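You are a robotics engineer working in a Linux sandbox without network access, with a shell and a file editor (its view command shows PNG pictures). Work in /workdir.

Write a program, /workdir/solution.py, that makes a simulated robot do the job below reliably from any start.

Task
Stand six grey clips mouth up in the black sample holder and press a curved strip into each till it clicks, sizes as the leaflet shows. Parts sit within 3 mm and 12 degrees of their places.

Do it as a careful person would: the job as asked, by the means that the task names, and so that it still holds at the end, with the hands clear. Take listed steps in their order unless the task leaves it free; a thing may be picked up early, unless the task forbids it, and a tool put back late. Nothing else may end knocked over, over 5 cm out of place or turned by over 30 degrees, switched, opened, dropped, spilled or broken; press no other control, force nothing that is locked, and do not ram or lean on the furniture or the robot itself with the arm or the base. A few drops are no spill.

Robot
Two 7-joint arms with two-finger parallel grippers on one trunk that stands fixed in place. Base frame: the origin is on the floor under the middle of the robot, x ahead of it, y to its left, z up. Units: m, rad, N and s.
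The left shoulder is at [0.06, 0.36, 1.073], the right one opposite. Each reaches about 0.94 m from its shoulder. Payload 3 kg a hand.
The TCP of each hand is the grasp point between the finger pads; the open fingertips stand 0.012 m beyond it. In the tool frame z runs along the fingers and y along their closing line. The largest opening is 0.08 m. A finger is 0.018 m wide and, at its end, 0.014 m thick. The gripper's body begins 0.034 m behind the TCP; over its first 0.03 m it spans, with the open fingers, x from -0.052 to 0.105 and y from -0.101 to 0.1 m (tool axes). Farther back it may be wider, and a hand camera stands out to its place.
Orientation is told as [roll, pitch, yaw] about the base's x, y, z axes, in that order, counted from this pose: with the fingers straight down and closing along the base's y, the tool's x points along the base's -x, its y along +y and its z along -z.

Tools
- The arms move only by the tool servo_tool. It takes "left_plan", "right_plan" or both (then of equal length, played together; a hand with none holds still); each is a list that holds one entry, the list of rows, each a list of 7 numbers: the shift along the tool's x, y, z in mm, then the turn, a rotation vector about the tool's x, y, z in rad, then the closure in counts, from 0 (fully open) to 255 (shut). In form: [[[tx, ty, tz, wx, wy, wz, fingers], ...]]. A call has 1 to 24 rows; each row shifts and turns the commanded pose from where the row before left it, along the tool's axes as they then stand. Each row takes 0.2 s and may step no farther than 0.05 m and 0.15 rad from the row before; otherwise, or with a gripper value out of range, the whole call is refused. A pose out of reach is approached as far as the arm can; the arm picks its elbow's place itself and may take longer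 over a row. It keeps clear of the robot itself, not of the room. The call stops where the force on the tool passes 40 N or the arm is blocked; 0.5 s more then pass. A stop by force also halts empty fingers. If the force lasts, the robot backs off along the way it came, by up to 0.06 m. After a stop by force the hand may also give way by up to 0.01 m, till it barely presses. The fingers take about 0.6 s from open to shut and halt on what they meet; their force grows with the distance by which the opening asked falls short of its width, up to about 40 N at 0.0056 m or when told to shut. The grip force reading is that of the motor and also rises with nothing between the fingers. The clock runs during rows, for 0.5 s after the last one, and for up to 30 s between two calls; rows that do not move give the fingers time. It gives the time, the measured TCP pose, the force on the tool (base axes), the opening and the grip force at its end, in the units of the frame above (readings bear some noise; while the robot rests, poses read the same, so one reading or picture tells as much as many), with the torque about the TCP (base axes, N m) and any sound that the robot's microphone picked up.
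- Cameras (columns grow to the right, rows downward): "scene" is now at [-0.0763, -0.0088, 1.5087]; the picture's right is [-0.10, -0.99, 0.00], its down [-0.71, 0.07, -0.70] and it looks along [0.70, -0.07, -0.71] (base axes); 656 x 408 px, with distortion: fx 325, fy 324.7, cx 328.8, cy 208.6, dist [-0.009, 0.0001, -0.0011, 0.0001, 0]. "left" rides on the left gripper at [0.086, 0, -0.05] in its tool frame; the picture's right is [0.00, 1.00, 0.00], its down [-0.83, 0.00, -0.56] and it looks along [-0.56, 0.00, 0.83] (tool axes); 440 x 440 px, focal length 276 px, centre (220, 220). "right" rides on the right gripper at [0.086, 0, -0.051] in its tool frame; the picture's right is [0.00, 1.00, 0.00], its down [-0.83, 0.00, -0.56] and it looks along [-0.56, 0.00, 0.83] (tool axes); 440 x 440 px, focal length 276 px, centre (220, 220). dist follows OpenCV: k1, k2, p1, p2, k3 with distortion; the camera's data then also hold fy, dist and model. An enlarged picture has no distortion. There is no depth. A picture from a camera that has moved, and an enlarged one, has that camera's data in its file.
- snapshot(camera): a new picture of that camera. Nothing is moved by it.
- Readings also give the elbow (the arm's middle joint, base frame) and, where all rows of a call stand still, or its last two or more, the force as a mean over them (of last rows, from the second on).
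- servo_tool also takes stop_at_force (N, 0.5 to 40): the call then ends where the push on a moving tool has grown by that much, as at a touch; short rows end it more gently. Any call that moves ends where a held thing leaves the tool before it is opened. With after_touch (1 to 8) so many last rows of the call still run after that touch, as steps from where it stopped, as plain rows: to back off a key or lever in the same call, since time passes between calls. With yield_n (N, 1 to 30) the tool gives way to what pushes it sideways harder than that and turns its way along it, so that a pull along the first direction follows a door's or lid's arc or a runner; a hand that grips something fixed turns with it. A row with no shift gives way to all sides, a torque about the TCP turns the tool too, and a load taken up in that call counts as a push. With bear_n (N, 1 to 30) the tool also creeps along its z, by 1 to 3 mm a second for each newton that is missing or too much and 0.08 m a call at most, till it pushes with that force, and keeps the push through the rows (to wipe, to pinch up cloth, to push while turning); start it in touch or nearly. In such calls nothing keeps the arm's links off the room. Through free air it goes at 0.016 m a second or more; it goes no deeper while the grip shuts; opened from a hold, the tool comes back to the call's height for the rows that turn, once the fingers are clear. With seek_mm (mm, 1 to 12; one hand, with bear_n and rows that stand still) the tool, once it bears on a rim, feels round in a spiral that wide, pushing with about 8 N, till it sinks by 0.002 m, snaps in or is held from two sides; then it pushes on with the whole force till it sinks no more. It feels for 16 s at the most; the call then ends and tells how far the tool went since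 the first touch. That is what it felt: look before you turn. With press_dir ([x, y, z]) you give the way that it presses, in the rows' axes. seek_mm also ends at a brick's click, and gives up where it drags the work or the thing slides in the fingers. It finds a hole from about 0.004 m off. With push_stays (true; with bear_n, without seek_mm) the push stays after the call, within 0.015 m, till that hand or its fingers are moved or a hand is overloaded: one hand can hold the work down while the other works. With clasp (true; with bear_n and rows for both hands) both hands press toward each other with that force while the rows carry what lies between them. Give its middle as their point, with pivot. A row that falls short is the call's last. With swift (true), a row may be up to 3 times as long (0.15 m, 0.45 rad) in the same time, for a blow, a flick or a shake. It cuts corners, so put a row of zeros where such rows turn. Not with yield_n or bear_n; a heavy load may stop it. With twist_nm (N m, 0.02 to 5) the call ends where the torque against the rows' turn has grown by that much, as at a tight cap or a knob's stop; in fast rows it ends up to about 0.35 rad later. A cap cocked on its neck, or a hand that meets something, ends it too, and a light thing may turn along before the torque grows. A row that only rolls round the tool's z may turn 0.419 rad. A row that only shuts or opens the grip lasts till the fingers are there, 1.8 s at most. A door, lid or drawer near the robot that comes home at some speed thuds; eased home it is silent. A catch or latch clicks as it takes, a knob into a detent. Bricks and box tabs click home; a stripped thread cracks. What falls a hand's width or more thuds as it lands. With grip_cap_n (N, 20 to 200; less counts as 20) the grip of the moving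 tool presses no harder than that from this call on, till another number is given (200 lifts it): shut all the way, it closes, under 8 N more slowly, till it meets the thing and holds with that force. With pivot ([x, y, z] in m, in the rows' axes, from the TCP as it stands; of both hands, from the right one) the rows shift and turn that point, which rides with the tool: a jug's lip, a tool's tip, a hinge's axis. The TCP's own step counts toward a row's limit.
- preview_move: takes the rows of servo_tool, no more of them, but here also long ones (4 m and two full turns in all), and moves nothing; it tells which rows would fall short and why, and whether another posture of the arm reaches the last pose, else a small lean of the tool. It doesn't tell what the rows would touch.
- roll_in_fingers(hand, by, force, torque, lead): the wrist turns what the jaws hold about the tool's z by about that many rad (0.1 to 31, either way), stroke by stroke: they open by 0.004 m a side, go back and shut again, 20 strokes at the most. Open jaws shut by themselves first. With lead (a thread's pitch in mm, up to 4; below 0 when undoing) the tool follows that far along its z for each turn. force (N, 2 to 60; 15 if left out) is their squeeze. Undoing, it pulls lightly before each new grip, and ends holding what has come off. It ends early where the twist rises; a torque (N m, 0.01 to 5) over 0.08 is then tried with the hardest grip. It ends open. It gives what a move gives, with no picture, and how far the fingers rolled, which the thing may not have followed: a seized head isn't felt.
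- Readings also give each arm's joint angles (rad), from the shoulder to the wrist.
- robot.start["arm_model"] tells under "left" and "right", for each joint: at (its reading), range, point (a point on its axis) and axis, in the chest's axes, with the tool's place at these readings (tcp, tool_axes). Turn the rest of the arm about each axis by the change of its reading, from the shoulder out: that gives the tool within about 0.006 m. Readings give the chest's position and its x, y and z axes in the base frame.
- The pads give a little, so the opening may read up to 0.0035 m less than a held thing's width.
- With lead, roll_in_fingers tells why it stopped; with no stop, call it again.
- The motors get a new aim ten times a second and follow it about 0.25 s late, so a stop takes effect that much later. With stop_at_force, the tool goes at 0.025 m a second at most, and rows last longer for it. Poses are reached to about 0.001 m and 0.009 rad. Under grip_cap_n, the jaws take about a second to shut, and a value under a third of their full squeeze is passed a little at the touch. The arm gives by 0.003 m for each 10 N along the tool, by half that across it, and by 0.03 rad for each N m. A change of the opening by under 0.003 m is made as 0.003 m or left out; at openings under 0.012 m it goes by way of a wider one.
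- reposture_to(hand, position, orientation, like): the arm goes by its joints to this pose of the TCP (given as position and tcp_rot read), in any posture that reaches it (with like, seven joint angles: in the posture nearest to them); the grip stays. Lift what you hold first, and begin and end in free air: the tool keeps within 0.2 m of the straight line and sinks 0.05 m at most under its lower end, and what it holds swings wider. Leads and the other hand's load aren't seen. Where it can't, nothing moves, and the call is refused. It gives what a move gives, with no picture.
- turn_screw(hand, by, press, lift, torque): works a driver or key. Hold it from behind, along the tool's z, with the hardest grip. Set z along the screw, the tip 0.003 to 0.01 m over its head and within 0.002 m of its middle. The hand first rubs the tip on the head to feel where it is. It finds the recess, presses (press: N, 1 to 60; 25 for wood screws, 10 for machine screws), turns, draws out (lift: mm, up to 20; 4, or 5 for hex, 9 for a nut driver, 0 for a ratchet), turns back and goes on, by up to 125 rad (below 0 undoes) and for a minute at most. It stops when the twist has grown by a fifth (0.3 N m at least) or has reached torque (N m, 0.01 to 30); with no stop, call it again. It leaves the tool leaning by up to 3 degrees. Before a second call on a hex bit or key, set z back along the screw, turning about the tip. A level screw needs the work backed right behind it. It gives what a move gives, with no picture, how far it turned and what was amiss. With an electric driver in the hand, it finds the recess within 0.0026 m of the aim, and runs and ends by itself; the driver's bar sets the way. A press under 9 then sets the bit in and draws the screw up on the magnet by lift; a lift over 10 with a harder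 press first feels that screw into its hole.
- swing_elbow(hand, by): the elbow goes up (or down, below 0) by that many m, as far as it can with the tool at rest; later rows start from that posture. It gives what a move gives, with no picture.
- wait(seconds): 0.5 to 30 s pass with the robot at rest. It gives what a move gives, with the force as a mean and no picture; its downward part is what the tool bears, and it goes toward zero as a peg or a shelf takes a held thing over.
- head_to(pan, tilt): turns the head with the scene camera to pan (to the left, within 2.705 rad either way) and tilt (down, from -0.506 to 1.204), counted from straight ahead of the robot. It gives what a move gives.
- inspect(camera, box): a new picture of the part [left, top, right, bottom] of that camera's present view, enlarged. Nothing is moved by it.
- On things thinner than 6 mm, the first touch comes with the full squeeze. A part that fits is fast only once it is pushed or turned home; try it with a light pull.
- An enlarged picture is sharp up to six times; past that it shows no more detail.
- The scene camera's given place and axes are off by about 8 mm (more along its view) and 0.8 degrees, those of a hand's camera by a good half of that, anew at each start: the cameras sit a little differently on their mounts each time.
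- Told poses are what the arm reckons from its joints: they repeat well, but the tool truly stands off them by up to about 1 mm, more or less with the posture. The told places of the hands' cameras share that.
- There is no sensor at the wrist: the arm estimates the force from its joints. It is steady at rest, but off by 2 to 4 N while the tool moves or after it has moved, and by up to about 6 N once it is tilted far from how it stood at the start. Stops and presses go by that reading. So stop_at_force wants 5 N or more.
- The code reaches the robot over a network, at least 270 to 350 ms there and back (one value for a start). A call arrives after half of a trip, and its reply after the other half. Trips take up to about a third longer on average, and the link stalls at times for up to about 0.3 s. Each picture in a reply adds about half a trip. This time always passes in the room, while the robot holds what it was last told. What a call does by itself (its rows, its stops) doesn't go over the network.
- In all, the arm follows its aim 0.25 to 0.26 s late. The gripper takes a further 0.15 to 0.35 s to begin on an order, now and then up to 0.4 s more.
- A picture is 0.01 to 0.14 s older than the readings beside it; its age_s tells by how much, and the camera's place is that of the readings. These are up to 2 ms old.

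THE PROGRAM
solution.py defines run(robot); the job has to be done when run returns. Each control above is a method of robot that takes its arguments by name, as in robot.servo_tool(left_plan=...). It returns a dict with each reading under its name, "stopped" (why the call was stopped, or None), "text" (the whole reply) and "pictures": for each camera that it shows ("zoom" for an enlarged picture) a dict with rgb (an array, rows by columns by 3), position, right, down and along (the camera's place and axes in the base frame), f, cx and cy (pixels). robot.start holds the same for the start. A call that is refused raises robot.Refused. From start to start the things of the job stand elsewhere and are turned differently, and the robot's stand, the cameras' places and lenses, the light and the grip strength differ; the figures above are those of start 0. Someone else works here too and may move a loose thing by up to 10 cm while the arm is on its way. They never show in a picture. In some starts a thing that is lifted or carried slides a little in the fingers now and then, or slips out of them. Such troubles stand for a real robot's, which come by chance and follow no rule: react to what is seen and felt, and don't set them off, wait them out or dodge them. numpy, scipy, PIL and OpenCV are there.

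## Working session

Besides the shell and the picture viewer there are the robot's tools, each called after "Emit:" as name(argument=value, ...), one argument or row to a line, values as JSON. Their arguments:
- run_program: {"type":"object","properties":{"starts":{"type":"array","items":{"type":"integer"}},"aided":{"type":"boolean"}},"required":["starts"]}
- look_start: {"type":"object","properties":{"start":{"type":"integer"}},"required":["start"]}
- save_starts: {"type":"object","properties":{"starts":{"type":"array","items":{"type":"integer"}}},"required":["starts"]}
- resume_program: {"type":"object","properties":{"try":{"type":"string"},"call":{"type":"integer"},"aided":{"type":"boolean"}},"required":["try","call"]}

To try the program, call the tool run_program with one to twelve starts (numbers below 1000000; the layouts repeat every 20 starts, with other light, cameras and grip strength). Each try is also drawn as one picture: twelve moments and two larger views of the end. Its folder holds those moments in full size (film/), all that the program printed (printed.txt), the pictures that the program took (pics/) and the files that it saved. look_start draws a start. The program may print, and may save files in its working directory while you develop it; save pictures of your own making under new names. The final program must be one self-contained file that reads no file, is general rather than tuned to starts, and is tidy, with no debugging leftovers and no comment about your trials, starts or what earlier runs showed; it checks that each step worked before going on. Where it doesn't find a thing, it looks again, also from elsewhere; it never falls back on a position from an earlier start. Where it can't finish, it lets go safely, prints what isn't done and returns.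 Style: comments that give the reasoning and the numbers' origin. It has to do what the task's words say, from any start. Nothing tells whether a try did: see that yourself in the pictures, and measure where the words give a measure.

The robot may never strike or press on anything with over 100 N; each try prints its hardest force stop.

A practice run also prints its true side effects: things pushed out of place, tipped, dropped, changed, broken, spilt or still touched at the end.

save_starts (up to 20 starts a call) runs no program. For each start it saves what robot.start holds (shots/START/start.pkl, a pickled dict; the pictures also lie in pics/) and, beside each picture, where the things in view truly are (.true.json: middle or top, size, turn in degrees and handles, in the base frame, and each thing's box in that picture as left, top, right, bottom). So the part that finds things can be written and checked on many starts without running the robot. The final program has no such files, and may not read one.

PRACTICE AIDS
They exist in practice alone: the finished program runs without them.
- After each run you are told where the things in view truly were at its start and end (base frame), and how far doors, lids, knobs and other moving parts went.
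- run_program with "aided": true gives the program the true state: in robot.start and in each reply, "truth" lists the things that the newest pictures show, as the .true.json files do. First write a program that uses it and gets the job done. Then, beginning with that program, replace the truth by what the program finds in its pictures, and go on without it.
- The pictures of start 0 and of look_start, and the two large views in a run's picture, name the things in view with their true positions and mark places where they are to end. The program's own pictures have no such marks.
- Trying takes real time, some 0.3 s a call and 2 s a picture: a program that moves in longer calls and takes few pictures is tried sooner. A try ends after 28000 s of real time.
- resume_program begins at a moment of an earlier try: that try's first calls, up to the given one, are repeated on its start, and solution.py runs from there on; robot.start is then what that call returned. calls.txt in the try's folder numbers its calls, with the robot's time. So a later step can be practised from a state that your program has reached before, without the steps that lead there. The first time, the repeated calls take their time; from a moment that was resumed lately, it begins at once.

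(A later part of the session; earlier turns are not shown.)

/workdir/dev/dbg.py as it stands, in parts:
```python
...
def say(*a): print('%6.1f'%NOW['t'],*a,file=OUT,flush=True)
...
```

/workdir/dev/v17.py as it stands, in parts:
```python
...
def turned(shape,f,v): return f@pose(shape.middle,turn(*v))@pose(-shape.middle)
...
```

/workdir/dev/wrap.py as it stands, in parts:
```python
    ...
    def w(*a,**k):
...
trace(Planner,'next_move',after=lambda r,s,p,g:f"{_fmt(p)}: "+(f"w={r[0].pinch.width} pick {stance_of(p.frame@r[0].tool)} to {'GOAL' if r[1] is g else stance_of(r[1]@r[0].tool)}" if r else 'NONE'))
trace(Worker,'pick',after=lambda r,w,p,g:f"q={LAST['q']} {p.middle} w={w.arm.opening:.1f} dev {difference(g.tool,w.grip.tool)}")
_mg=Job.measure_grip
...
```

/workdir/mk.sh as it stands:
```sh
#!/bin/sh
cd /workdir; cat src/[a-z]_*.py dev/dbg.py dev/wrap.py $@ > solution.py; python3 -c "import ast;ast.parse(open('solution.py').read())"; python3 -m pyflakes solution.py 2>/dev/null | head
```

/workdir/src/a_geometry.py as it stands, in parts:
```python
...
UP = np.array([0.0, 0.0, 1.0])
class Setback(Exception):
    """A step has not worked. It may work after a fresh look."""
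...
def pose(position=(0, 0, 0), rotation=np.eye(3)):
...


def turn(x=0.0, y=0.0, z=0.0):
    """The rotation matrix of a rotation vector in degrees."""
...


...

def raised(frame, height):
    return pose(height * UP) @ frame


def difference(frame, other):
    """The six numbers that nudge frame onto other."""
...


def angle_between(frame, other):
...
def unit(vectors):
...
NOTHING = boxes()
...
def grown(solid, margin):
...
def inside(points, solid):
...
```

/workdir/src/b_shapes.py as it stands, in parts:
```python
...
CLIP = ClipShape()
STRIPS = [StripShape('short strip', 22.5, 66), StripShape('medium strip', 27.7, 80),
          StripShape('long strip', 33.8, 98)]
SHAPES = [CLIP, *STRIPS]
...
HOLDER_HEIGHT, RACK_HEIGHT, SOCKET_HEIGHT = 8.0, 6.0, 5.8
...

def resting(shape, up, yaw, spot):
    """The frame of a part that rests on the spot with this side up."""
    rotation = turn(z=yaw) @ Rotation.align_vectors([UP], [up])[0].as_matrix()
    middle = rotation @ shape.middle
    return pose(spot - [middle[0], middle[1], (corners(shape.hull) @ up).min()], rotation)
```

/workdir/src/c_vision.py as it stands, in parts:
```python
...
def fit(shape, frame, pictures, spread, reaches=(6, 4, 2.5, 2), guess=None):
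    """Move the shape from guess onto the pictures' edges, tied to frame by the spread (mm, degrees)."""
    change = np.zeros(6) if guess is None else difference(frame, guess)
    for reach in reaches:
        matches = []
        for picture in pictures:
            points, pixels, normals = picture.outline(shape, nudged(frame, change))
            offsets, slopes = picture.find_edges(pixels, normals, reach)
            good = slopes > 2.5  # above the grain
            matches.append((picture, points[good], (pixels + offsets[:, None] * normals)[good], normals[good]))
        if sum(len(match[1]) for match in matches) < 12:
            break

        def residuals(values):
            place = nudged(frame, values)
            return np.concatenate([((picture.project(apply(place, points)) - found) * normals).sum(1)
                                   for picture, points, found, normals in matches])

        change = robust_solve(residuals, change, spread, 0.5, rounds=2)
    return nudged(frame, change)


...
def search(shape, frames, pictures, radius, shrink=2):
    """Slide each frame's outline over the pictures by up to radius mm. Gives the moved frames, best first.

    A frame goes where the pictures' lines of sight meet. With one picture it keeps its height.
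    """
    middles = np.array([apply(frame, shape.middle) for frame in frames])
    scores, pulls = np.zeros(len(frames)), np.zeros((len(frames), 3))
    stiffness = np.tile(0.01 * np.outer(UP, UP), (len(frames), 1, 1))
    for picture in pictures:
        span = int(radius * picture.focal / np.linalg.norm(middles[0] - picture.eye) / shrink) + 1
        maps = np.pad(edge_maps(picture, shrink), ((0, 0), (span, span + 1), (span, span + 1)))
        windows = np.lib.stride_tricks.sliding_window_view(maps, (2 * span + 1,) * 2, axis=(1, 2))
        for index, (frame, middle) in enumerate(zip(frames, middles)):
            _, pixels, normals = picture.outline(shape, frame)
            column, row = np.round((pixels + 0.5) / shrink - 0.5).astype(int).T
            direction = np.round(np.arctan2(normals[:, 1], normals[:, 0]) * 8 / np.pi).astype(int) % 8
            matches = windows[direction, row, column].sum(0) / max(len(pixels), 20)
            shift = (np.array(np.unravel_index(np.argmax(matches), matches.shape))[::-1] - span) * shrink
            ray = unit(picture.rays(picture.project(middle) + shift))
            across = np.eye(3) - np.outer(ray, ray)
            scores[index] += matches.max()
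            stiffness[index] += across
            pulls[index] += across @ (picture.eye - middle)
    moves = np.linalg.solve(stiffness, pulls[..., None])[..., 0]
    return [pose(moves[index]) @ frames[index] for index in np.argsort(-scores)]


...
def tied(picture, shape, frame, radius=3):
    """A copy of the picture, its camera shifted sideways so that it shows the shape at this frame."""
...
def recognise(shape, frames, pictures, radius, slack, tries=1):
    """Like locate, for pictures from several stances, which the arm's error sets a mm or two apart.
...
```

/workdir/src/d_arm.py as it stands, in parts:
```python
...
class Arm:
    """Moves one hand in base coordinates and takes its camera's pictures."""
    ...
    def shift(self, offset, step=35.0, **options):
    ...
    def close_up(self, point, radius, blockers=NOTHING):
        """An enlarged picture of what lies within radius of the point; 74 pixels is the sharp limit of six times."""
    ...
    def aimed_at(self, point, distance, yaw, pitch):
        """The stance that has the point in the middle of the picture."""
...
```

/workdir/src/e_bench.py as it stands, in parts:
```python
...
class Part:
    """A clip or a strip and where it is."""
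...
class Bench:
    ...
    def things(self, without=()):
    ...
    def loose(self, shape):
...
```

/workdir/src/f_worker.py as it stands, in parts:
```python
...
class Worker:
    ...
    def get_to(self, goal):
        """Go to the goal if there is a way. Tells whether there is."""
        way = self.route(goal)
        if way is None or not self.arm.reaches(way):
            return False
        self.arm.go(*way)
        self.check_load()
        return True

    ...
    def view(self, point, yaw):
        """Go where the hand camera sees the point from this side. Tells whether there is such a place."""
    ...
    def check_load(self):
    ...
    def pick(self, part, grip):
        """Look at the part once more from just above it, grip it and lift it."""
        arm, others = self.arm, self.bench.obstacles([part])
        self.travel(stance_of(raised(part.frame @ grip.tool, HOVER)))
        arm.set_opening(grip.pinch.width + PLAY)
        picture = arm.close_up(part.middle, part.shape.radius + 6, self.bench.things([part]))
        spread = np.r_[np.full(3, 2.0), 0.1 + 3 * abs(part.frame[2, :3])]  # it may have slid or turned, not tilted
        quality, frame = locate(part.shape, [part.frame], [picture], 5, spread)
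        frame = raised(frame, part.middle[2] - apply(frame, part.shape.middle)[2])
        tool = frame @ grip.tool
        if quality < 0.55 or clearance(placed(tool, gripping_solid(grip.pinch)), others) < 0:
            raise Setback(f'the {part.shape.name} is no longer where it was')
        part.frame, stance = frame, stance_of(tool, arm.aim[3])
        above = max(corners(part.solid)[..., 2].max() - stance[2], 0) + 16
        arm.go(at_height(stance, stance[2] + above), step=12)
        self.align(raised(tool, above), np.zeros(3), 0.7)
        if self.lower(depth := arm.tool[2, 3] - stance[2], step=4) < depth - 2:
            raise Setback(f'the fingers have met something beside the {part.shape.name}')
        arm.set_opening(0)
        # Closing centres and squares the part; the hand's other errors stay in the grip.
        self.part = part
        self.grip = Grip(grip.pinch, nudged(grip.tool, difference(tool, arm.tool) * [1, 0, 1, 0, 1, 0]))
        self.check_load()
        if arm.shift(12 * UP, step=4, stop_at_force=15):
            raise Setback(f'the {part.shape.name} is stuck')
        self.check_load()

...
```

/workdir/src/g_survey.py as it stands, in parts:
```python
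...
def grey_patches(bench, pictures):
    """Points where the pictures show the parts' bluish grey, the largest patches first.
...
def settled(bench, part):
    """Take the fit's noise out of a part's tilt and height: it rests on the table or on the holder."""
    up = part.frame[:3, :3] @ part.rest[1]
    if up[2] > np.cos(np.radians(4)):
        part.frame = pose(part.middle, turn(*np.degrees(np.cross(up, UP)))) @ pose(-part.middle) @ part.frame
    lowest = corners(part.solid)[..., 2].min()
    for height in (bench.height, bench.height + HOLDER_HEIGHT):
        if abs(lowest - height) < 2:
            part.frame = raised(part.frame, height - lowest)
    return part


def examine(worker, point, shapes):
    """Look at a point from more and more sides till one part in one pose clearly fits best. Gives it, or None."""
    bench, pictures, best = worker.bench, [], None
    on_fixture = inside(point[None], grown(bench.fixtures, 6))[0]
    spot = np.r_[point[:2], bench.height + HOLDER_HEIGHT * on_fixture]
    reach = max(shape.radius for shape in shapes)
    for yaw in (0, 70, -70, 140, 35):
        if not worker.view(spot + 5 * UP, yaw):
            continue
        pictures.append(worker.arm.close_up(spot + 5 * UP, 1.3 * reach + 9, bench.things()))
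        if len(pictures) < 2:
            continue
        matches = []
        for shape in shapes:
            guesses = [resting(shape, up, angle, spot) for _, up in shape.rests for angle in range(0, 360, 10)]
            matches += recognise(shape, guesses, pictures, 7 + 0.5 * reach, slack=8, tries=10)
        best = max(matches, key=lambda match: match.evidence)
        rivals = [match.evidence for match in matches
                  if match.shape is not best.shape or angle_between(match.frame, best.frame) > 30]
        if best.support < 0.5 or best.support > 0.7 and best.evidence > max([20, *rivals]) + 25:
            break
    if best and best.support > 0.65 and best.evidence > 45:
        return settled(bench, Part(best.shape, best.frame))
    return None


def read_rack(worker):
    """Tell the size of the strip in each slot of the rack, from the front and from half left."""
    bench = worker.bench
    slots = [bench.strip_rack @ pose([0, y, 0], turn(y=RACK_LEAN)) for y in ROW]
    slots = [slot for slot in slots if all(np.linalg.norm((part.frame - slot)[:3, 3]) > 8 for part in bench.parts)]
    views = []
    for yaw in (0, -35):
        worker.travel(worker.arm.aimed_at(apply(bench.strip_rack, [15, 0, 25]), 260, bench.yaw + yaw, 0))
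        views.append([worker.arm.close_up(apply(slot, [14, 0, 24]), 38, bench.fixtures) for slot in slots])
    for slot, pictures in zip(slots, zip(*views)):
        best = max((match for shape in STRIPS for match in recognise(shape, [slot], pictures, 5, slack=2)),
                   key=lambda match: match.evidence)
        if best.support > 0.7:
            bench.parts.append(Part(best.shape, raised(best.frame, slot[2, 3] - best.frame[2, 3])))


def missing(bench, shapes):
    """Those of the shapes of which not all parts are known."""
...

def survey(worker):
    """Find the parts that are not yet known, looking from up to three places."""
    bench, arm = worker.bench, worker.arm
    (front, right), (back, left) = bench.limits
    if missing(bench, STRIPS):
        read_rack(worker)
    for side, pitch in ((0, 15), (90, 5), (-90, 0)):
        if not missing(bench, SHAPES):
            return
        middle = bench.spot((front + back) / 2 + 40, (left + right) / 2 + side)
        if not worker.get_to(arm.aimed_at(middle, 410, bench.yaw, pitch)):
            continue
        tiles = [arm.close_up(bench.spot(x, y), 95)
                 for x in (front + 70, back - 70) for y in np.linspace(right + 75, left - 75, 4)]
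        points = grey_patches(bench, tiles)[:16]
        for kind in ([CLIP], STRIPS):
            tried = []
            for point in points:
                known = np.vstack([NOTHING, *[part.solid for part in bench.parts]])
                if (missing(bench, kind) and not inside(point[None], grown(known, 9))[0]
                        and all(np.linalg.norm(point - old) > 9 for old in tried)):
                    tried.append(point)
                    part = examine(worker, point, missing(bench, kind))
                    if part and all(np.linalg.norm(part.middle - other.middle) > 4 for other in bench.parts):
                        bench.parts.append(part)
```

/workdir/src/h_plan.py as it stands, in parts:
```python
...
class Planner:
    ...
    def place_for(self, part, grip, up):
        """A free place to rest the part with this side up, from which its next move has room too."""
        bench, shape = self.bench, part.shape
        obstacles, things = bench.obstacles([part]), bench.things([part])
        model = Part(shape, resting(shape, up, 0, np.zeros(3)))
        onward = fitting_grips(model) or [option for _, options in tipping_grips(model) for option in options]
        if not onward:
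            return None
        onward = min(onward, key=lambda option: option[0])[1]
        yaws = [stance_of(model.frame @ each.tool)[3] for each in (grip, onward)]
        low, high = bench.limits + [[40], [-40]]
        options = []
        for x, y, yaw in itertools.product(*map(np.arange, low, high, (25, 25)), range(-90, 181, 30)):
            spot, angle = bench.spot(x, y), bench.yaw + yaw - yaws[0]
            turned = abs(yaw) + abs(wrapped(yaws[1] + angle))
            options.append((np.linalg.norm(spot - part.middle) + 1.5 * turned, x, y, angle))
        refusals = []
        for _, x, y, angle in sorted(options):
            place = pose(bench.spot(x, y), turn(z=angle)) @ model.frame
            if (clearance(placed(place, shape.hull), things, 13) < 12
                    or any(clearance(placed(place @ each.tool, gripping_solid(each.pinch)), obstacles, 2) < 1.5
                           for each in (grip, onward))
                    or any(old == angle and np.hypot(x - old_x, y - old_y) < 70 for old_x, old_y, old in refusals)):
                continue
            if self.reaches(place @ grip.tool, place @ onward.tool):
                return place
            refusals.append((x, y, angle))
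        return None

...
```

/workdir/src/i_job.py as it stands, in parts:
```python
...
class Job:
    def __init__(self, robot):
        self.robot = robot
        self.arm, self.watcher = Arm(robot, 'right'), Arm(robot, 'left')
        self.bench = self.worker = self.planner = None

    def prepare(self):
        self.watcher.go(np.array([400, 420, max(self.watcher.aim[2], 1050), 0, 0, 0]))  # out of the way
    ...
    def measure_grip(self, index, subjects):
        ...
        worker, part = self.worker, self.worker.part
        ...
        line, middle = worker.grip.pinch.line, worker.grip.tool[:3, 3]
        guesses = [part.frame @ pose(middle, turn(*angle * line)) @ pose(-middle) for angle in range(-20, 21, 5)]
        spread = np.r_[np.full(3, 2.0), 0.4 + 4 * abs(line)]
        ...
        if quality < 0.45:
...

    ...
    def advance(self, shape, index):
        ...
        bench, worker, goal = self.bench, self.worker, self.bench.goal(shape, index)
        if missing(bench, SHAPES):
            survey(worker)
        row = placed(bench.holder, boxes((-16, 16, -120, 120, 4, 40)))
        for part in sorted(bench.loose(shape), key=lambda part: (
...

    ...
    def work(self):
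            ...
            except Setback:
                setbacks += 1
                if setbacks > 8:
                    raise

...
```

```bash
cd /workdir && python3 - <<'E'
p='src/c_vision.py'; s=open(p).read()
s=s.replace("sum(0) / max(len(pixels), 20)\n","sum(0) / np.sqrt(max(len(pixels), 20))\n")
s=s.replace("""    matches = []
    for frame in search(shape, frames, pictures, radius, shrink=3)[:tries]:
        for _ in range(2):
            views = [tied(picture, shape, frame) for picture in pictures]
            frame = fit(shape, frame, views, [1, 1, 1, slack, slack, slack], (4, 2.5, 2))
""","""    ways = unit(np.array([way for way in itertools.product((0, -1, 1), repeat=3) if np.count_nonzero(way) != 2]))
    matches = []
    for frame in search(shape, frames, pictures, radius, shrink=3)[:tries]:
        for step in (0.9, 0.6, 0.4):  # fitting only catches a turn of under 5 degrees, so climb there first
            nearby = [turned(frame, shape.middle, step * slack * way) for way in ways]
            frame = search(shape, nearby, pictures, 3, shrink=3)[0]
        for reaches in ((8, 6, 4), (4, 2.5, 2)):
            views = [tied(picture, shape, frame) for picture in pictures]
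            frame = fit(shape, frame, views, [1, 1, 1, slack, slack, slack], reaches)
""")
open(p,'w').write(s)
p='src/a_geometry.py'; s=open(p).read()
s=s.replace('''def raised(''','''def turned(frame, pivot, angles):
    """The frame turned about a point by a rotation vector, both in its own axes."""
    return frame @ pose(pivot, turn(*angles)) @ pose(-pivot)


def raised(''')
open(p,'w').write(s)
p='src/i_job.py'; s=open(p).read()
s=s.replace("[part.frame @ pose(middle, turn(*angle * line)) @ pose(-middle) for angle","[turned(part.frame, middle, angle * line) for angle")
s=s.replace("""        if missing(bench, SHAPES):
            survey(worker)
""","""        if self.unsure or not bench.loose(shape):
            survey(worker)
            self.unsure = False
""")
s=s.replace("""        self.bench = self.worker = self.planner = None
""","""        self.bench = self.worker = self.planner = None
        self.unsure = True  # whether there may be parts that are not known
""")
s=s.replace("""                setbacks += 1
""","""                setbacks, self.unsure = setbacks + 1, True
""")
open(p,'w').write(s)
p='src/h_plan.py'; s=open(p).read()
s=s.replace("turned = abs(yaw)","swing = abs(yaw)").replace("1.5 * turned","1.5 * swing")
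open(p,'w').write(s)
p='src/g_survey.py'; s=open(p).read()
s=s.replace("""        part.frame = pose(part.middle, turn(*np.degrees(np.cross(up, UP)))) @ pose(-part.middle) @ part.frame
""","""        part.frame = turned(part.frame, part.shape.middle, np.degrees(np.cross(up, UP)) @ part.frame[:3, :3])
""")
a=s.index('def examine('); b=s.index('def read_rack(')
s=s[:a]+'''def match_parts(shapes, pictures, spot, leaning):
    """Try the shapes at the spot in steps of 15 degrees: on their rests, or leaning in any way. Best first."""
    heights, angles = np.linspace(-1, 1, 180), np.arange(180) * np.pi * (3 - np.sqrt(5))  # an even net on a ball
    net = np.c_[np.sqrt(1 - heights ** 2)[:, None] * np.c_[np.cos(angles), np.sin(angles)], heights]
    matches = []
    for shape in shapes:
        poses = [resting(shape, up, np.zeros(3)) for up in (net if leaning else [up for _, up in shape.rests])]
        guesses = [pose(spot, turn(z=yaw)) @ each for yaw in range(0, 360, 15) for each in poses]
        matches += recognise(shape, guesses, pictures, 7 + 0.4 * shape.radius, slack=8, tries=16 if leaning else 8)
    return sorted(matches, key=lambda match: -match.evidence)


def examine(worker, point, shapes):
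    """Look at a point from more and more sides till one part in one pose clearly fits best. Gives it, or None."""
    bench, pictures, best = worker.bench, [], None
    on_fixture = inside(point[None], grown(bench.fixtures, 6))[0]
    spot = np.r_[point[:2], bench.height + HOLDER_HEIGHT * on_fixture]
    reach = max(shape.radius for shape in shapes)
    for yaw in (0, 70, -50, 130, 35):
        if not worker.view(spot + 5 * UP, yaw):
            continue
        pictures.append(worker.arm.close_up(spot + 5 * UP, 1.3 * reach + 9, bench.things()))
        if len(pictures) < 2:
            continue
        for leaning in (False, True):
            best, *others = match_parts(shapes, pictures, spot, leaning)
            if best.support > 0.7:
                break
        rivals = [match.evidence for match in others
                  if match.shape is not best.shape or angle_between(match.frame, best.frame) > 30]
        if best.support < 0.55 or best.support > 0.7 and best.evidence > max([20, *rivals]) + 25:
            break
    if best and best.support > 0.65 and best.evidence > 45:
        return settled(bench, Part(best.shape, best.frame))
    return None


'''+s[b:]
a=s.index('def survey(')
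s=s[:a]+'''def survey(worker):
    """Find the parts that are not yet known, looking from up to three places."""
    bench, arm = worker.bench, worker.arm
    (front, right), (back, left) = bench.limits
    if missing(bench, STRIPS):
        read_rack(worker)
    for side, yaw in ((0, 0), (50, -25), (-50, 25)):
        if not missing(bench, SHAPES):
            return
        middle = bench.spot((front + back) / 2 + 40, (left + right) / 2 + side)
        if not worker.get_to(arm.aimed_at(middle, 410, bench.yaw + yaw, 15)):
            continue
        tiles = [arm.close_up(bench.spot(x, y), 95)
                 for x in (front + 70, back - 70) for y in np.linspace(right + 75, left - 75, 4)]
        points = grey_patches(bench, tiles)
        for kind in ([CLIP], STRIPS):
            duds = []
            for point in points:
                known = np.vstack([NOTHING, *[part.solid for part in bench.parts]])
                if not missing(bench, kind) or len(duds) == 3:
                    break
                if inside(point[None], grown(known, 9))[0] or any(np.linalg.norm(point - dud) < 9 for dud in duds):
                    continue
                part = examine(worker, point, missing(bench, kind))
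                if part and all(np.linalg.norm(part.middle - other.middle) > 4 for other in bench.parts):
                    bench.parts.append(part)
                else:
                    duds.append(point)
'''
open(p,'w').write(s)
p='src/b_shapes.py'; s=open(p).read()
s=s.replace("def resting(shape, up, yaw, spot):","def resting(shape, up, spot):").replace("rotation = turn(z=yaw) @ Rotation.align","rotation = Rotation.align")
open(p,'w').write(s)
p='src/h_plan.py'; s=open(p).read()
s=s.replace("resting(shape, up, 0, np.zeros(3))","resting(shape, up, np.zeros(3))")
open(p,'w').write(s)
p='src/f_worker.py'; s=open(p).read()
s=s.replace("""        self.check_load()
        if arm.shift(12 * UP""","""        if arm.shift(12 * UP""")
s=s.replace("""            raise Setback(f'the {part.shape.name} is stuck')""","""            raise Setback(f'the {part.shape.name} does not come up')""")
open(p,'w').write(s)
p='dev/dbg.py'; s=open(p).read()
s+='''
_go=Arm.go
def _g(self,*stances,**k):
    try: return _go(self,*stances,**k)
    finally:
        if abs(self.stance-stances[-1]).max()>2.5: say('OFF',self.stance,'want',stances[-1],self.reply[self.side+'_joint angles'],self.opening,self.reply['text'][-200:].replace('\\n',' ') if self.reply['stopped'] is None else '')
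Arm.go=_g
'''
open(p,'w').write(s)
p='dev/wrap.py'; s=open(p).read()
s=s.replace("dev {difference(g.tool,w.grip.tool)}","dev {difference(g.tool,w.grip.tool)} j {w.arm.reply['right_joint angles']}")
open(p,'w').write(s)
E
./mk.sh
```

```text
(no output)
```

Emit:
run_program(
  starts=[1,3],
)

```text
start 1: the program ran to its end; ended at 461 s after 252 calls; force stops 0; side effects: sh clip2 is still touched; picture: runs/019_start1/film.png
truly, at the start (base frame, m): upright grey clip middle [0.608, -0.306, 0.747], turned 47.0 degrees; upright grey clip middle [0.682, -0.133, 0.747], turned 25.0 degrees; upright grey clip middle [0.481, -0.199, 0.747], turned 143.0 degrees; upright grey clip middle [0.667, -0.252, 0.747], turned -56.0 degrees; upright grey clip middle [0.68, 0.046, 0.747], turned -153.0 degrees; upright grey clip middle [0.548, -0.111, 0.747], turned -151.0 degrees; short sample strip middle [0.712, -0.154, 0.762], turned -90.0 degrees; short sample strip middle [0.712, -0.046, 0.762], turned -90.0 degrees; medium sample strip middle [0.717, -0.19, 0.765], turned -90.0 degrees; medium sample strip middle [0.717, -0.082, 0.765], turned -90.0 degrees; long sample strip middle [0.725, -0.01, 0.768], turned -90.0 degrees; long sample strip middle [0.725, -0.118, 0.768], turned -90.0 degrees; ink pad middle [0.41, -0.598, 0.828], turned -180.0 degrees; white sample box lid flap middle [0.495, 0.16, 0.741], turned to 0.0 degrees (shut 90.0, open 0.0); white sample box right lid wing middle [0.379, 0.252, 0.741], turned to 0.0 degrees (shut 90.0, open 0.0); white sample box lid middle [0.495, 0.256, 0.741], turned to 0.0 degrees (shut 90.0, open 0.0)
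truly, at the end (base frame, m): upright grey clip middle [0.608, -0.306, 0.747], turned 47.0 degrees; upright grey clip middle [0.612, -0.047, 0.761], turned -90.0 degrees; upright grey clip middle [0.481, -0.199, 0.747], turned 143.0 degrees; upright grey clip middle [0.667, -0.252, 0.747], turned -56.0 degrees; upright grey clip middle [0.61, -0.01, 0.755], turned -90.0 degrees; upright grey clip middle [0.545, -0.232, 0.747], turned 180.0 degrees; short sample strip middle [0.712, -0.154, 0.762], turned -90.0 degrees; short sample strip middle [0.712, -0.046, 0.762], turned -90.0 degrees; medium sample strip middle [0.717, -0.19, 0.765], turned -90.0 degrees; medium sample strip middle [0.717, -0.082, 0.765], turned -90.0 degrees; long sample strip middle [0.725, -0.01, 0.768], turned -90.0 degrees; long sample strip middle [0.725, -0.118, 0.768], turned -90.0 degrees; white sample box lid middle [0.495, 0.256, 0.741], turned to 0.0 degrees (shut 90.0, open 0.0); white sample box lid flap middle [0.495, 0.16, 0.741], turned to 0.0 degrees (shut 90.0, open 0.0); leaflet middle [0.844, -0.13, 0.873], turned -90.0 degrees; white sample box right lid wing middle [0.379, 0.252, 0.741], turned to 0.0 degrees (shut 90.0, open 0.0)
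truly, parts that move: white sample box lid flap turns from 90 (shut) to 0 (open) degrees: 0 at the start, 0 to 0 on the way, 0 at the end; white sample box right lid wing turns from 90 (shut) to 0 (open) degrees: 0 at the start, 0 to 0 on the way, 0 at the end; white sample box lid turns from 90 (shut) to 0 (open) degrees: 0 at the start, 0 to 0 on the way, 0 at the end; white sample box right side turns from 90 (shut) to 0 (open) degrees: 0 at the start, 0 to 0 on the way, 0 at the end; white sample box right back ear turns from 90 (shut) to 0 (open) degrees: 0 at the start, 0 to 0 on the way, 0 at the end; white sample box back wall turns from 90 (shut) to 0 (open) degrees: -0 at the start, -0 to -0 on the way, -0 at the end; white sample box left lid wing turns from 90 (shut) to 0 (open) degrees: 0 at the start, 0 to 0 on the way, 0 at the end

start 3: the program ran to its end; ended at 368 s after 238 calls; force stops 0; side effects: sh clip3 is still touched; picture: runs/019_start3/film.png
truly, at the start (base frame, m): upright grey clip middle [0.76, -0.111, 0.747], turned 128.0 degrees; upright grey clip middle [0.742, 0.03, 0.747], turned 104.0 degrees; upright grey clip middle [0.588, -0.142, 0.747], turned -149.0 degrees; upright grey clip middle [0.637, 0.043, 0.747], turned -107.0 degrees; upright grey clip middle [0.664, -0.252, 0.747], turned -57.0 degrees; upright grey clip middle [0.8, -0.24, 0.747], turned 100.0 degrees; short sample strip middle [0.812, -0.154, 0.762], turned -90.0 degrees; short sample strip middle [0.812, -0.046, 0.762], turned -90.0 degrees; medium sample strip middle [0.817, -0.19, 0.765], turned -90.0 degrees; medium sample strip middle [0.817, -0.082, 0.765], turned -90.0 degrees; long sample strip middle [0.825,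 -0.01, 0.768], turned -90.0 degrees; long sample strip middle [0.825, -0.118, 0.768], turned -90.0 degrees; white sample box right lid wing middle [0.479, 0.253, 0.741], turned to 0.0 degrees (shut 90.0, open 0.0); white sample box lid middle [0.595, 0.256, 0.741], turned to 0.0 degrees (shut 90.0, open 0.0); white sample box lid flap middle [0.595, 0.16, 0.741], turned to 0.0 degrees (shut 90.0, open 0.0); white sample box right back ear middle [0.469, 0.357, 0.741], turned to 0.0 degrees (shut 90.0, open 0.0)
truly, at the end (base frame, m): upright grey clip middle [0.667, -0.055, 0.747], turned -90.0 degrees; upright grey clip middle [0.664, -0.006, 0.747], turned -89.0 degrees; upright grey clip middle [0.711, -0.046, 0.765], turned -90.0 degrees; upright grey clip middle [0.71, -0.009, 0.755], turned -90.0 degrees; short sample strip middle [0.812, -0.154, 0.762], turned -90.0 degrees; short sample strip middle [0.812, -0.046, 0.762], turned -90.0 degrees; medium sample strip middle [0.817, -0.082, 0.765], turned -90.0 degrees; long sample strip middle [0.825, -0.01, 0.768], turned -90.0 degrees; long sample strip middle [0.825, -0.118, 0.768], turned -90.0 degrees; white sample box lid middle [0.595, 0.256, 0.741], turned to 0.0 degrees (shut 90.0, open 0.0); white sample box lid flap middle [0.595, 0.16, 0.741], turned to 0.0 degrees (shut 90.0, open 0.0); leaflet middle [0.944, -0.13, 0.873], turned -90.0 degrees; white sample box right lid wing middle [0.479, 0.253, 0.741], turned to 0.0 degrees (shut 90.0, open 0.0); white sample box back wall middle [0.595, 0.356, 0.741], turned to -0.0 degrees (shut 90.0, open 0.0); white sample box left lid wing middle [0.71, 0.253, 0.741], turned to 0.0 degrees (shut 90.0, open 0.0); white sample box right back ear middle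 [0.469, 0.357, 0.741], turned to 0.0 degrees (shut 90.0, open 0.0)
truly, parts that move: white sample box right lid wing turns from 90 (shut) to 0 (open) degrees: 0 at the start, 0 to 0 on the way, 0 at the end; white sample box lid turns from 90 (shut) to 0 (open) degrees: 0 at the start, 0 to 0 on the way, 0 at the end; white sample box lid flap turns from 90 (shut) to 0 (open) degrees: 0 at the start, 0 to 0 on the way, 0 at the end; white sample box right back ear turns from 90 (shut) to 0 (open) degrees: 0 at the start, 0 to 0 on the way, 0 at the end; white sample box right side turns from 90 (shut) to 0 (open) degrees: 0 at the start, 0 to 0 on the way, 0 at the end; white sample box right front ear turns from 90 (shut) to 0 (open) degrees: -0 at the start, -0 to -0 on the way, -0 at the end; white sample box left lid wing turns from 90 (shut) to 0 (open) degrees: 0 at the start, 0 to 0 on the way, 0 at the end; white sample box back wall turns from 90 (shut) to 0 (open) degrees: -0 at the start, -0 to -0 on the way, -0 at the end
```

```bash
cd /workdir; for s in 1 3; do echo == $s; cut -c1-215 runs/019_start$s/out.txt | grep -v "^ *[0-9.]* examine" | head -70; done
```

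```text
== 1
  13.2 find_bench -> [ 610.13 -100.38  747.37] yaw -0.01 lim [-157.02 -370.48  137.32  189.98] mount [-3.44 -2.98 -4.36  0.09 -0.08 -0.4 ] (1.1s)
  18.3 post_watcher -> [488.2  235.6  967.3  -69.98 -32.09   0.1 ] q=0.8 [ 1.2  -7.41 -2.31 -0.94  0.02  1.4 ] (0.3s)
  27.4 read_rack -> [('l', -8), ('s', -45), ('m', -81), ('l', -118), ('s', -154), ('m', -191)] (3.6s)
  36.3 grey_patches -> 12 (0.3s)
 253.8 next_move -> clip at [681.73  46.34 744.2 ] up=[-0.  0.  1.] yaw=-153: w=14.4 pick [680.76  48.24 758.01 -62.8  -24.     0.  ] to GOAL (0.2s)
 269.2 align -> [-0.15  0.27  0.1 ] (0.0s)
 270.9 lower -> 15.4/15.9 F=[-0.4 -1.1  1.5] (0.0s)
 273.9 pick -> q=0.91 [681.01  47.58 744.2 ] w=13.6 dev [-1.39  0.    0.41  0.   -0.1   0.  ] j [1.005, 1.18, -0.536, 1.143, 0.099, 1.005, 1.801] (0.1s)
 278.6 SETBACK the clip is not seen in the fingers q 0.14
 286.0 STOP right [568.7  -6.1 758.1] [0.4 0.5 0.1] stopped in row 9 (right hand): the force on the to
 286.0 lower -> 13.2/20.0 F=[0.4 0.5 0.1] foot z -10.2 (0.0s)
 295.4 grey_patches -> 1 (0.3s)
 307.0 next_move -> clip at [572.05  -6.21 743.98] up=[-0. -0.  1.] yaw=-90: w=14.4 pick [572.05  -6.21 757.28   0.5    0.     0.  ] to GOAL (0.0s)
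 317.6 align -> [-0.52 -0.03 -0.32] (0.0s)
 319.5 lower -> 17.0/16.3 F=[-1.4 -2.   0.1] (0.0s)
 322.1 pick -> q=0.89 [569.96  -6.44 743.98] w=13.6 dev [-1.01  0.    0.59  0.   -0.19  0.  ] j [0.677, 0.696, -0.07, 1.913, 0.077, 0.529, 0.555] (0.1s)
 324.7 measure [ 0.93  0.44  2.24  0.55 -0.01 -0.62] q 0.84 [0.86, 0.63]
 335.8 align -> [-0.83 -0.25  0.19] (0.0s)
 337.4 STOP right [611.5  -9.4 770.3] [-0.8 -1.9  1.6] stopped in row 4 (right hand): the force on the to
 337.4 lower -> 2.1/13.8 F=[-0.8 -1.9  1.6] foot z 5.5 (0.0s)
 339.7 measure [-0.38 -0.08 -0.29 -0.4  -0.03  0.36] q 0.86 [0.87, 0.72]
 350.9 align -> [ 0.35 -0.13  0.48] (0.0s)
 353.1 STOP right [610.8  -9.6 765.8] [-2.3 -2.1  0.3] stopped in row 6 (right hand): the force on the to
 353.1 lower -> 6.6/13.8 F=[-2.3 -2.1  0.3] foot z 0.7 (0.0s)
 357.2 seen_fitted -> clip 0 q=0.84 [ 0.27  0.44  0.07  1.19 -0.14 -0.12] (0.1s)
 357.2 next_move -> clip at [ 549.83 -111.15  743.98] up=[-0.  0.  1.] yaw=-151: w=4.4 pick [ 556.84 -107.3   752.98   28.76   -0.     -0.  ] to [ 551.08 -230.85  755.32   -0.01    0.      0.  ] (0.5s)
 367.4 align -> [ 0.07 -0.3  -0.13] (0.0s)
 369.3 STOP right [ 554.5 -108.3  758.1] [-0.5 -2.1  1. ] stopped in row 5 (right hand): the force on the to
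 369.3 lower -> 11.0/16.1 F=[-0.5 -2.1  1. ] (0.0s)
 369.3 SETBACK the fingers have met something beside the clip q 0.91
 375.2 grey_patches -> 2 (0.3s)
 386.3 next_move -> clip at [ 549.75 -111.11  744.01] up=[-0.  0.  1.] yaw=-151: w=4.4 pick [ 556.77 -107.26  753.01   28.77   -0.     -0.  ] to [ 551.08 -230.85  755.32   -0.01    0.      0.  ] (0.7s)
 396.6 align -> [-0.39  0.2   0.3 ] (0.0s)
 398.4 lower -> 15.1/15.7 F=[-1.3 -0.8  1.5] (0.0s)
 401.1 pick -> q=0.9 [ 547.5  -112.3   744.01] w=3.8 dev [-0.16  0.   -0.6   0.   -0.1   0.  ] j [0.335, 0.579, 0.117, 2.162, -0.183, 0.408, 0.098] (0.1s)
 406.9 STOP right [ 551.6 -231.5  753.4] [-2.  -1.5  0.3] stopped in row 10 (right hand): the force on the t
 406.9 lower -> 15.2/20.0 F=[-2.  -1.5  0.3] foot z -10.6 (0.0s)
 410.9 next_move -> clip at [ 682.91 -132.38  744.18] up=[ 0. -0.  1.] yaw=25: w=4.4 pick [ 681.1  -133.22  759.93   24.9    -0.     -0.  ] to [ 667.1  -129.14  762.07  -60.01    0.      0.  ] (1.1s)
 420.2 align -> [ 0.23 -0.24 -0.37] (0.0s)
 422.1 lower -> 16.2/16.4 F=[ 0.4 -2.  -0.5] (0.0s)
 425.0 pick -> q=0.91 [ 680.64 -133.51  744.18] w=3.5 dev [ 0.19  0.   -0.27  0.    0.08  0.  ] j [0.248, 0.775, 0.108, 1.747, -0.138, 0.628, 0.005] (0.1s)
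 432.4 STOP right [ 668.1 -130.   760.3] [-1.3 -2.3  1.1] stopped in row 10 (right hand): the force on the t
 432.4 lower -> 14.9/20.0 F=[-1.3 -2.3  1.1] foot z -10.0 (0.0s)
 436.4 next_move -> clip at [ 668.1  -130.87  746.32] up=[0. 0. 1.] yaw=-60: w=14.4 pick [ 668.1  -130.87  759.62   29.99    0.      0.  ] to GOAL (0.0s)
 444.8 align -> [-0.62  0.37  0.52] (0.0s)
 446.5 lower -> 16.0/15.5 F=[-1.2 -1.8 -1.6] (0.0s)
 449.4 pick -> q=0.89 [ 669.75 -134.12  746.32] w=13.6 dev [-0.34  0.    0.63  0.    0.02  0.  ] j [0.237, 0.757, 0.122, 1.785, -0.155, 0.604, -0.063] (0.1s)
 452.2 measure [ 0.88  1.81 -1.93  5.84  0.4   0.34] q 0.56 [0.58, 0.39]
 455.6 measure [ -0.2   -1.92   4.47 -14.72  -0.4   -1.04] q 0.61 [0.62, 0.59]
 459.3 SETBACK the socket is not to be seen q 0.36
 459.3 ABORT setbacks
 459.3 END
== 3
  12.7 find_bench -> [ 710.32 -100.12  748.31] yaw 0.30 lim [-158.75 -370.63  137.29  190.63] mount [-0.11 -0.81 -0.92  0.23  0.18 -0.14] (1.1s)
  17.8 post_watcher -> [585.   235.9  968.1  -69.96 -32.03   0.36] q=0.8 [-7.08 -7.64  3.16 -0.14  0.22  0.66] (0.4s)
  26.5 read_rack -> [('l', -10), ('s', -46), ('m', -82), ('l', -117), ('s', -153), ('m', -189)] (4.0s)
  35.8 grey_patches -> 15 (0.2s)
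  98.5 next_move -> clip at [741.72  29.73 747.26] up=[ 0. -0.  1.] yaw=104: w=14.4 pick [741.72  29.73 760.56 194.22   0.    -0.  ] to GOAL (0.0s)
 112.2 align -> [-0.08 -0.54  0.46] (0.0s)
 113.8 lower -> 15.2/15.5 F=[ 1.1 -1.6  0.7] (0.0s)
 116.5 pick -> q=0.84 [740.74  30.96 747.26] w=13.4 dev [ 0.28  0.   -0.14  0.   -0.09  0.  ] j [0.223, 1.332, 0.642, 0.838, -0.691, 1.143, -2.653] (0.1s)
 124.6 SETBACK the clip is not seen in the fingers q 0.41
 132.1 STOP right [665.1  -5.8 760.5] [0.  0.5 0.9] stopped in row 10 (right hand): the force on the t
 132.1 lower -> 12.4/20.0 F=[0.  0.5 0.9] foot z -8.2 (0.0s)
 140.6 grey_patches -> 9 (0.2s)
 194.4 next_move -> clip at [636.83  43.17 747.26] up=[-0.  0.  1.] yaw=-107: w=14.4 pick [636.83  43.17 760.56 -17.34  -0.     0.  ] to GOAL (0.0s)
 208.3 align -> [-0.23  0.18 -0.64] (0.0s)
 210.2 lower -> 16.6/16.6 F=[-0.1 -0.1  0. ] (0.0s)
 213.1 pick -> q=0.8 [636.33  42.98 747.26] w=13.4 dev [-0.12  0.   -0.14  0.    0.08  0.  ] j [0.494, 0.89, 0.14, 1.524, -0.166, 0.737, 1.005] (0.1s)
 215.7 measure [ 0.1  -0.39 -0.26 -1.15 -0.12 -0.18] q 0.78 [0.84, 0.56]
 217.9 align -> [-0.07  0.22 -0.43] (0.0s)
 219.7 STOP right [709.8  -9.9 773.2] [ 0.6 -0.2 -0.1] stopped in row 5 (right hand): the force on the to
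 219.7 lower -> 4.0/13.8 F=[ 0.6 -0.2 -0.1] foot z 4.2 (0.0s)
 221.8 measure [ 0.08  0.02 -0.1  -1.76  0.04  0.01] q 0.73 [0.79, 0.42]
 224.1 align -> [ 0.13  0.05 -0.24] (0.0s)
 225.9 STOP right [709.4 -10.1 773.2] [-0.3 -0.3  1. ] stopped in row 5 (right hand): the force on the to
 225.9 lower -> 3.9/13.8 F=[-0.3 -0.3  1. ] foot z 4.1 (0.0s)
 228.2 measure [-0.15  0.24 -0.07  0.08 -0.11 -0.04] q 0.66 [0.69, 0.45]
 230.4 align -> [-0.01 -0.1   0.13] (0.0s)
 232.6 STOP right [709.6 -10.  768.6] [ 0.1 -1.3  1.3] stopped in row 6 (right hand): the force on the to
 232.6 lower -> 8.2/13.8 F=[ 0.1 -1.3  1.3] foot z -0.5 (0.0s)
 236.3 seen_fitted -> clip 0 q=0.85 [-0.33  0.29 -0.04  0.25 -0.    0.  ] (0.1s)
 236.3 next_move -> clip at [ 760.47 -111.09  747.26] up=[-0. -0.  1.] yaw=127: w=14.4 pick [ 760.47 -111.09  760.56  217.43    0.      0.  ] to GOAL (0.0s)
 249.5 align -> [ 0.12 -0.27  0.16] (0.0s)
 251.1 lower -> 15.8/15.8 F=[ 0.3 -1.2  1.5] (0.0s)
 254.0 pick -> q=0.83 [ 759.17 -110.3   747.26] w=13.4 dev [-0.57  0.   -0.24  0.   -0.01  0.  ] j [-0.143, 1.192, 0.742, 1.232, -0.824, 1.025, -3.098] (0.1s)
 262.7 measure [ 0.3   1.45 -2.33 10.01  0.    0.19] q 0.45 [0.48, 0.34]
 266.2 measure [-0.29 -1.82  3.61 -5.16 -0.1  -0.21] q 0.51 [0.52, 0.51]
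 269.8 SETBACK the clip is not seen in the fingers q 0.42
 276.8 STOP right [670.5 -55.4 762.5] [0.7 0.3 0.5] stopped in row 7 (right hand): the force on the to
 276.8 lower -> 9.0/20.0 F=[0.7 0.3 0.5] foot z -5.2 (0.0s)
 285.1 grey_patches -> 12 (0.2s)
 303.2 next_move -> clip at [ 587.95 -142.29  747.26] up=[-0. -0.  1.] yaw=-149: w=14.4 pick [ 587.95 -142.29  760.56  -58.6     0.      0.  ] to GOAL (0.0s)
 339.6 align -> [-0.44 -0.68 -0.34] (0.0s)
 341.5 lower -> 17.0/16.3 F=[-0.1 -1.2  1.5] (0.0s)
 344.1 pick -> q=0.85 [ 586.88 -142.33  747.26] w=13.9 dev [ 0.37  0.    0.56  0.   -0.09  0.  ] j [0.377, 0.588, 0.014, 2.11, -0.031, 0.445, 1.442] (0.1s)
 347.7 measure [ 0.22 -0.97 -0.17 -4.94  0.18  0.05] q 0.7 [0.73, 0.5]
 351.3 measure [-0.21  0.2   0.98  2.45  0.2   0.44] q 0.71 [0.73, 0.01]
 355.2 align -> [-0.24 -0.26 -0.28] (0.0s)
 356.8 STOP right [709.5 -46.1 773.1] [ 0.  -0.5  0.8] stopped in row 4 (right hand): the force on the to
 356.8 lower -> 2.2/13.8 F=[ 0.  -0.5  0.8] foot z 5.9 (0.0s)
 359.0 measure [ 0.   -0.33 -0.85 -3.63 -0.18 -0.54] q 0.61 [0.66, 0.23]
 362.9 align -> [-0.07 -0.33  0.12] (0.0s)
 364.5 STOP right [708.2 -46.1 772.5] [ 0.7 -0.3  1.5] stopped in row 4 (right hand): the force on the to
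 364.5 lower -> 3.2/13.8 F=[ 0.7 -0.3  1.5] foot z 4.5 (0.0s)
 366.7 SETBACK the clip is not seen in the fingers q 0.37
 366.7 ABORT setbacks
 366.7 END
```

```bash
cd /workdir && for s in 1 3; do echo == $s; cut -c1-215 runs/019_start$s/out.txt | grep "examine" | head -70; done; python3 dev/show.py 'runs/019_start[13]' 6 -s measure_grip
```

```text
== 1
  47.3 examine -> [ 608.51 -307.84  744.37] => clip at [ 608.92 -306.41  746.32] up=[ 0. -0.  1.] yaw=48 q=0.71/156 rival 81 n=2 (3.1s)
  58.1 examine -> [680.57  48.81 744.37] => clip at [681.73  46.34 744.2 ] up=[-0.  0.  1.] yaw=-153 q=0.73/181 rival 104 n=2 (2.9s)
 167.1 examine -> [ 683.46 -132.44  744.37] => clip at [ 682.91 -132.38  744.18] up=[ 0. -0.  1.] yaw=25 q=0.66/265 rival 130 n=5 (172.3s)
 234.1 examine -> [ 668.87 -253.06  744.37] => clip at [ 668.42 -251.94  744.24] up=[ 0. -0.  1.] yaw=-56 q=0.74/278 rival 213 n=3 (28.5s)
 244.1 examine -> [ 548.13 -110.63  744.37] => clip at [ 549.83 -111.15  743.98] up=[-0.  0.  1.] yaw=-151 q=0.70/148 rival 89 n=2 (2.3s)
 253.8 examine -> [ 480.06 -199.82  744.37] => clip at [ 482.26 -198.87  744.22] up=[-0.  0.  1.] yaw=143 q=0.71/172 rival 17 n=2 (2.7s)
 307.0 examine -> [573.64  -5.86 744.37] => clip at [572.05  -6.21 743.98] up=[-0. -0.  1.] yaw=-90 q=0.75/200 rival 153 n=2 (2.4s)
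 386.3 examine -> [ 548.26 -110.85  744.37] => clip at [ 549.75 -111.11  744.01] up=[-0.  0.  1.] yaw=-151 q=0.70/146 rival 62 n=2 (2.8s)
== 3
  46.9 examine -> [743.24  32.98 745.31] => clip at [741.72  29.73 747.26] up=[ 0. -0.  1.] yaw=104 q=0.81/271 rival 81 n=2 (2.8s)
  57.0 examine -> [ 761.88 -110.38  745.31] => clip at [ 760.47 -111.09  747.26] up=[-0. -0.  1.] yaw=127 q=0.83/288 rival 94 n=2 (2.2s)
  66.5 examine -> [ 801.88 -240.67  745.31] => clip at [ 800.21 -240.07  747.26] up=[-0. -0.  1.] yaw=100 q=0.83/301 rival 102 n=2 (2.0s)
  77.4 examine -> [637.41  46.6  745.31] => clip at [636.83  43.17 747.26] up=[-0.  0.  1.] yaw=-107 q=0.83/262 rival 210 n=2 (2.7s)
  87.5 examine -> [ 588.33 -141.07  745.31] => clip at [ 587.95 -142.29  747.26] up=[-0. -0.  1.] yaw=-149 q=0.87/309 rival 175 n=2 (3.7s)
  98.5 examine -> [ 664.1  -253.1   745.31] => clip at [ 663.84 -252.28  747.26] up=[0. 0. 1.] yaw=-57 q=0.90/357 rival 291 n=2 (2.8s)
 194.4 examine -> [677.92 -17.1  745.31] => clip at [664.07  -5.78 747.26] up=[-0.  0. -1.] yaw=90 q=0.74/355 rival 12 n=4 (46.5s)
 303.2 examine -> [677.71 -16.66 745.31] => clip at [690.37 -12.72 737.32] up=[-0.77 -0.64 -0.01] yaw=-1 q=0.94/57 rival 9 n=3 (42.4s)
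34
```

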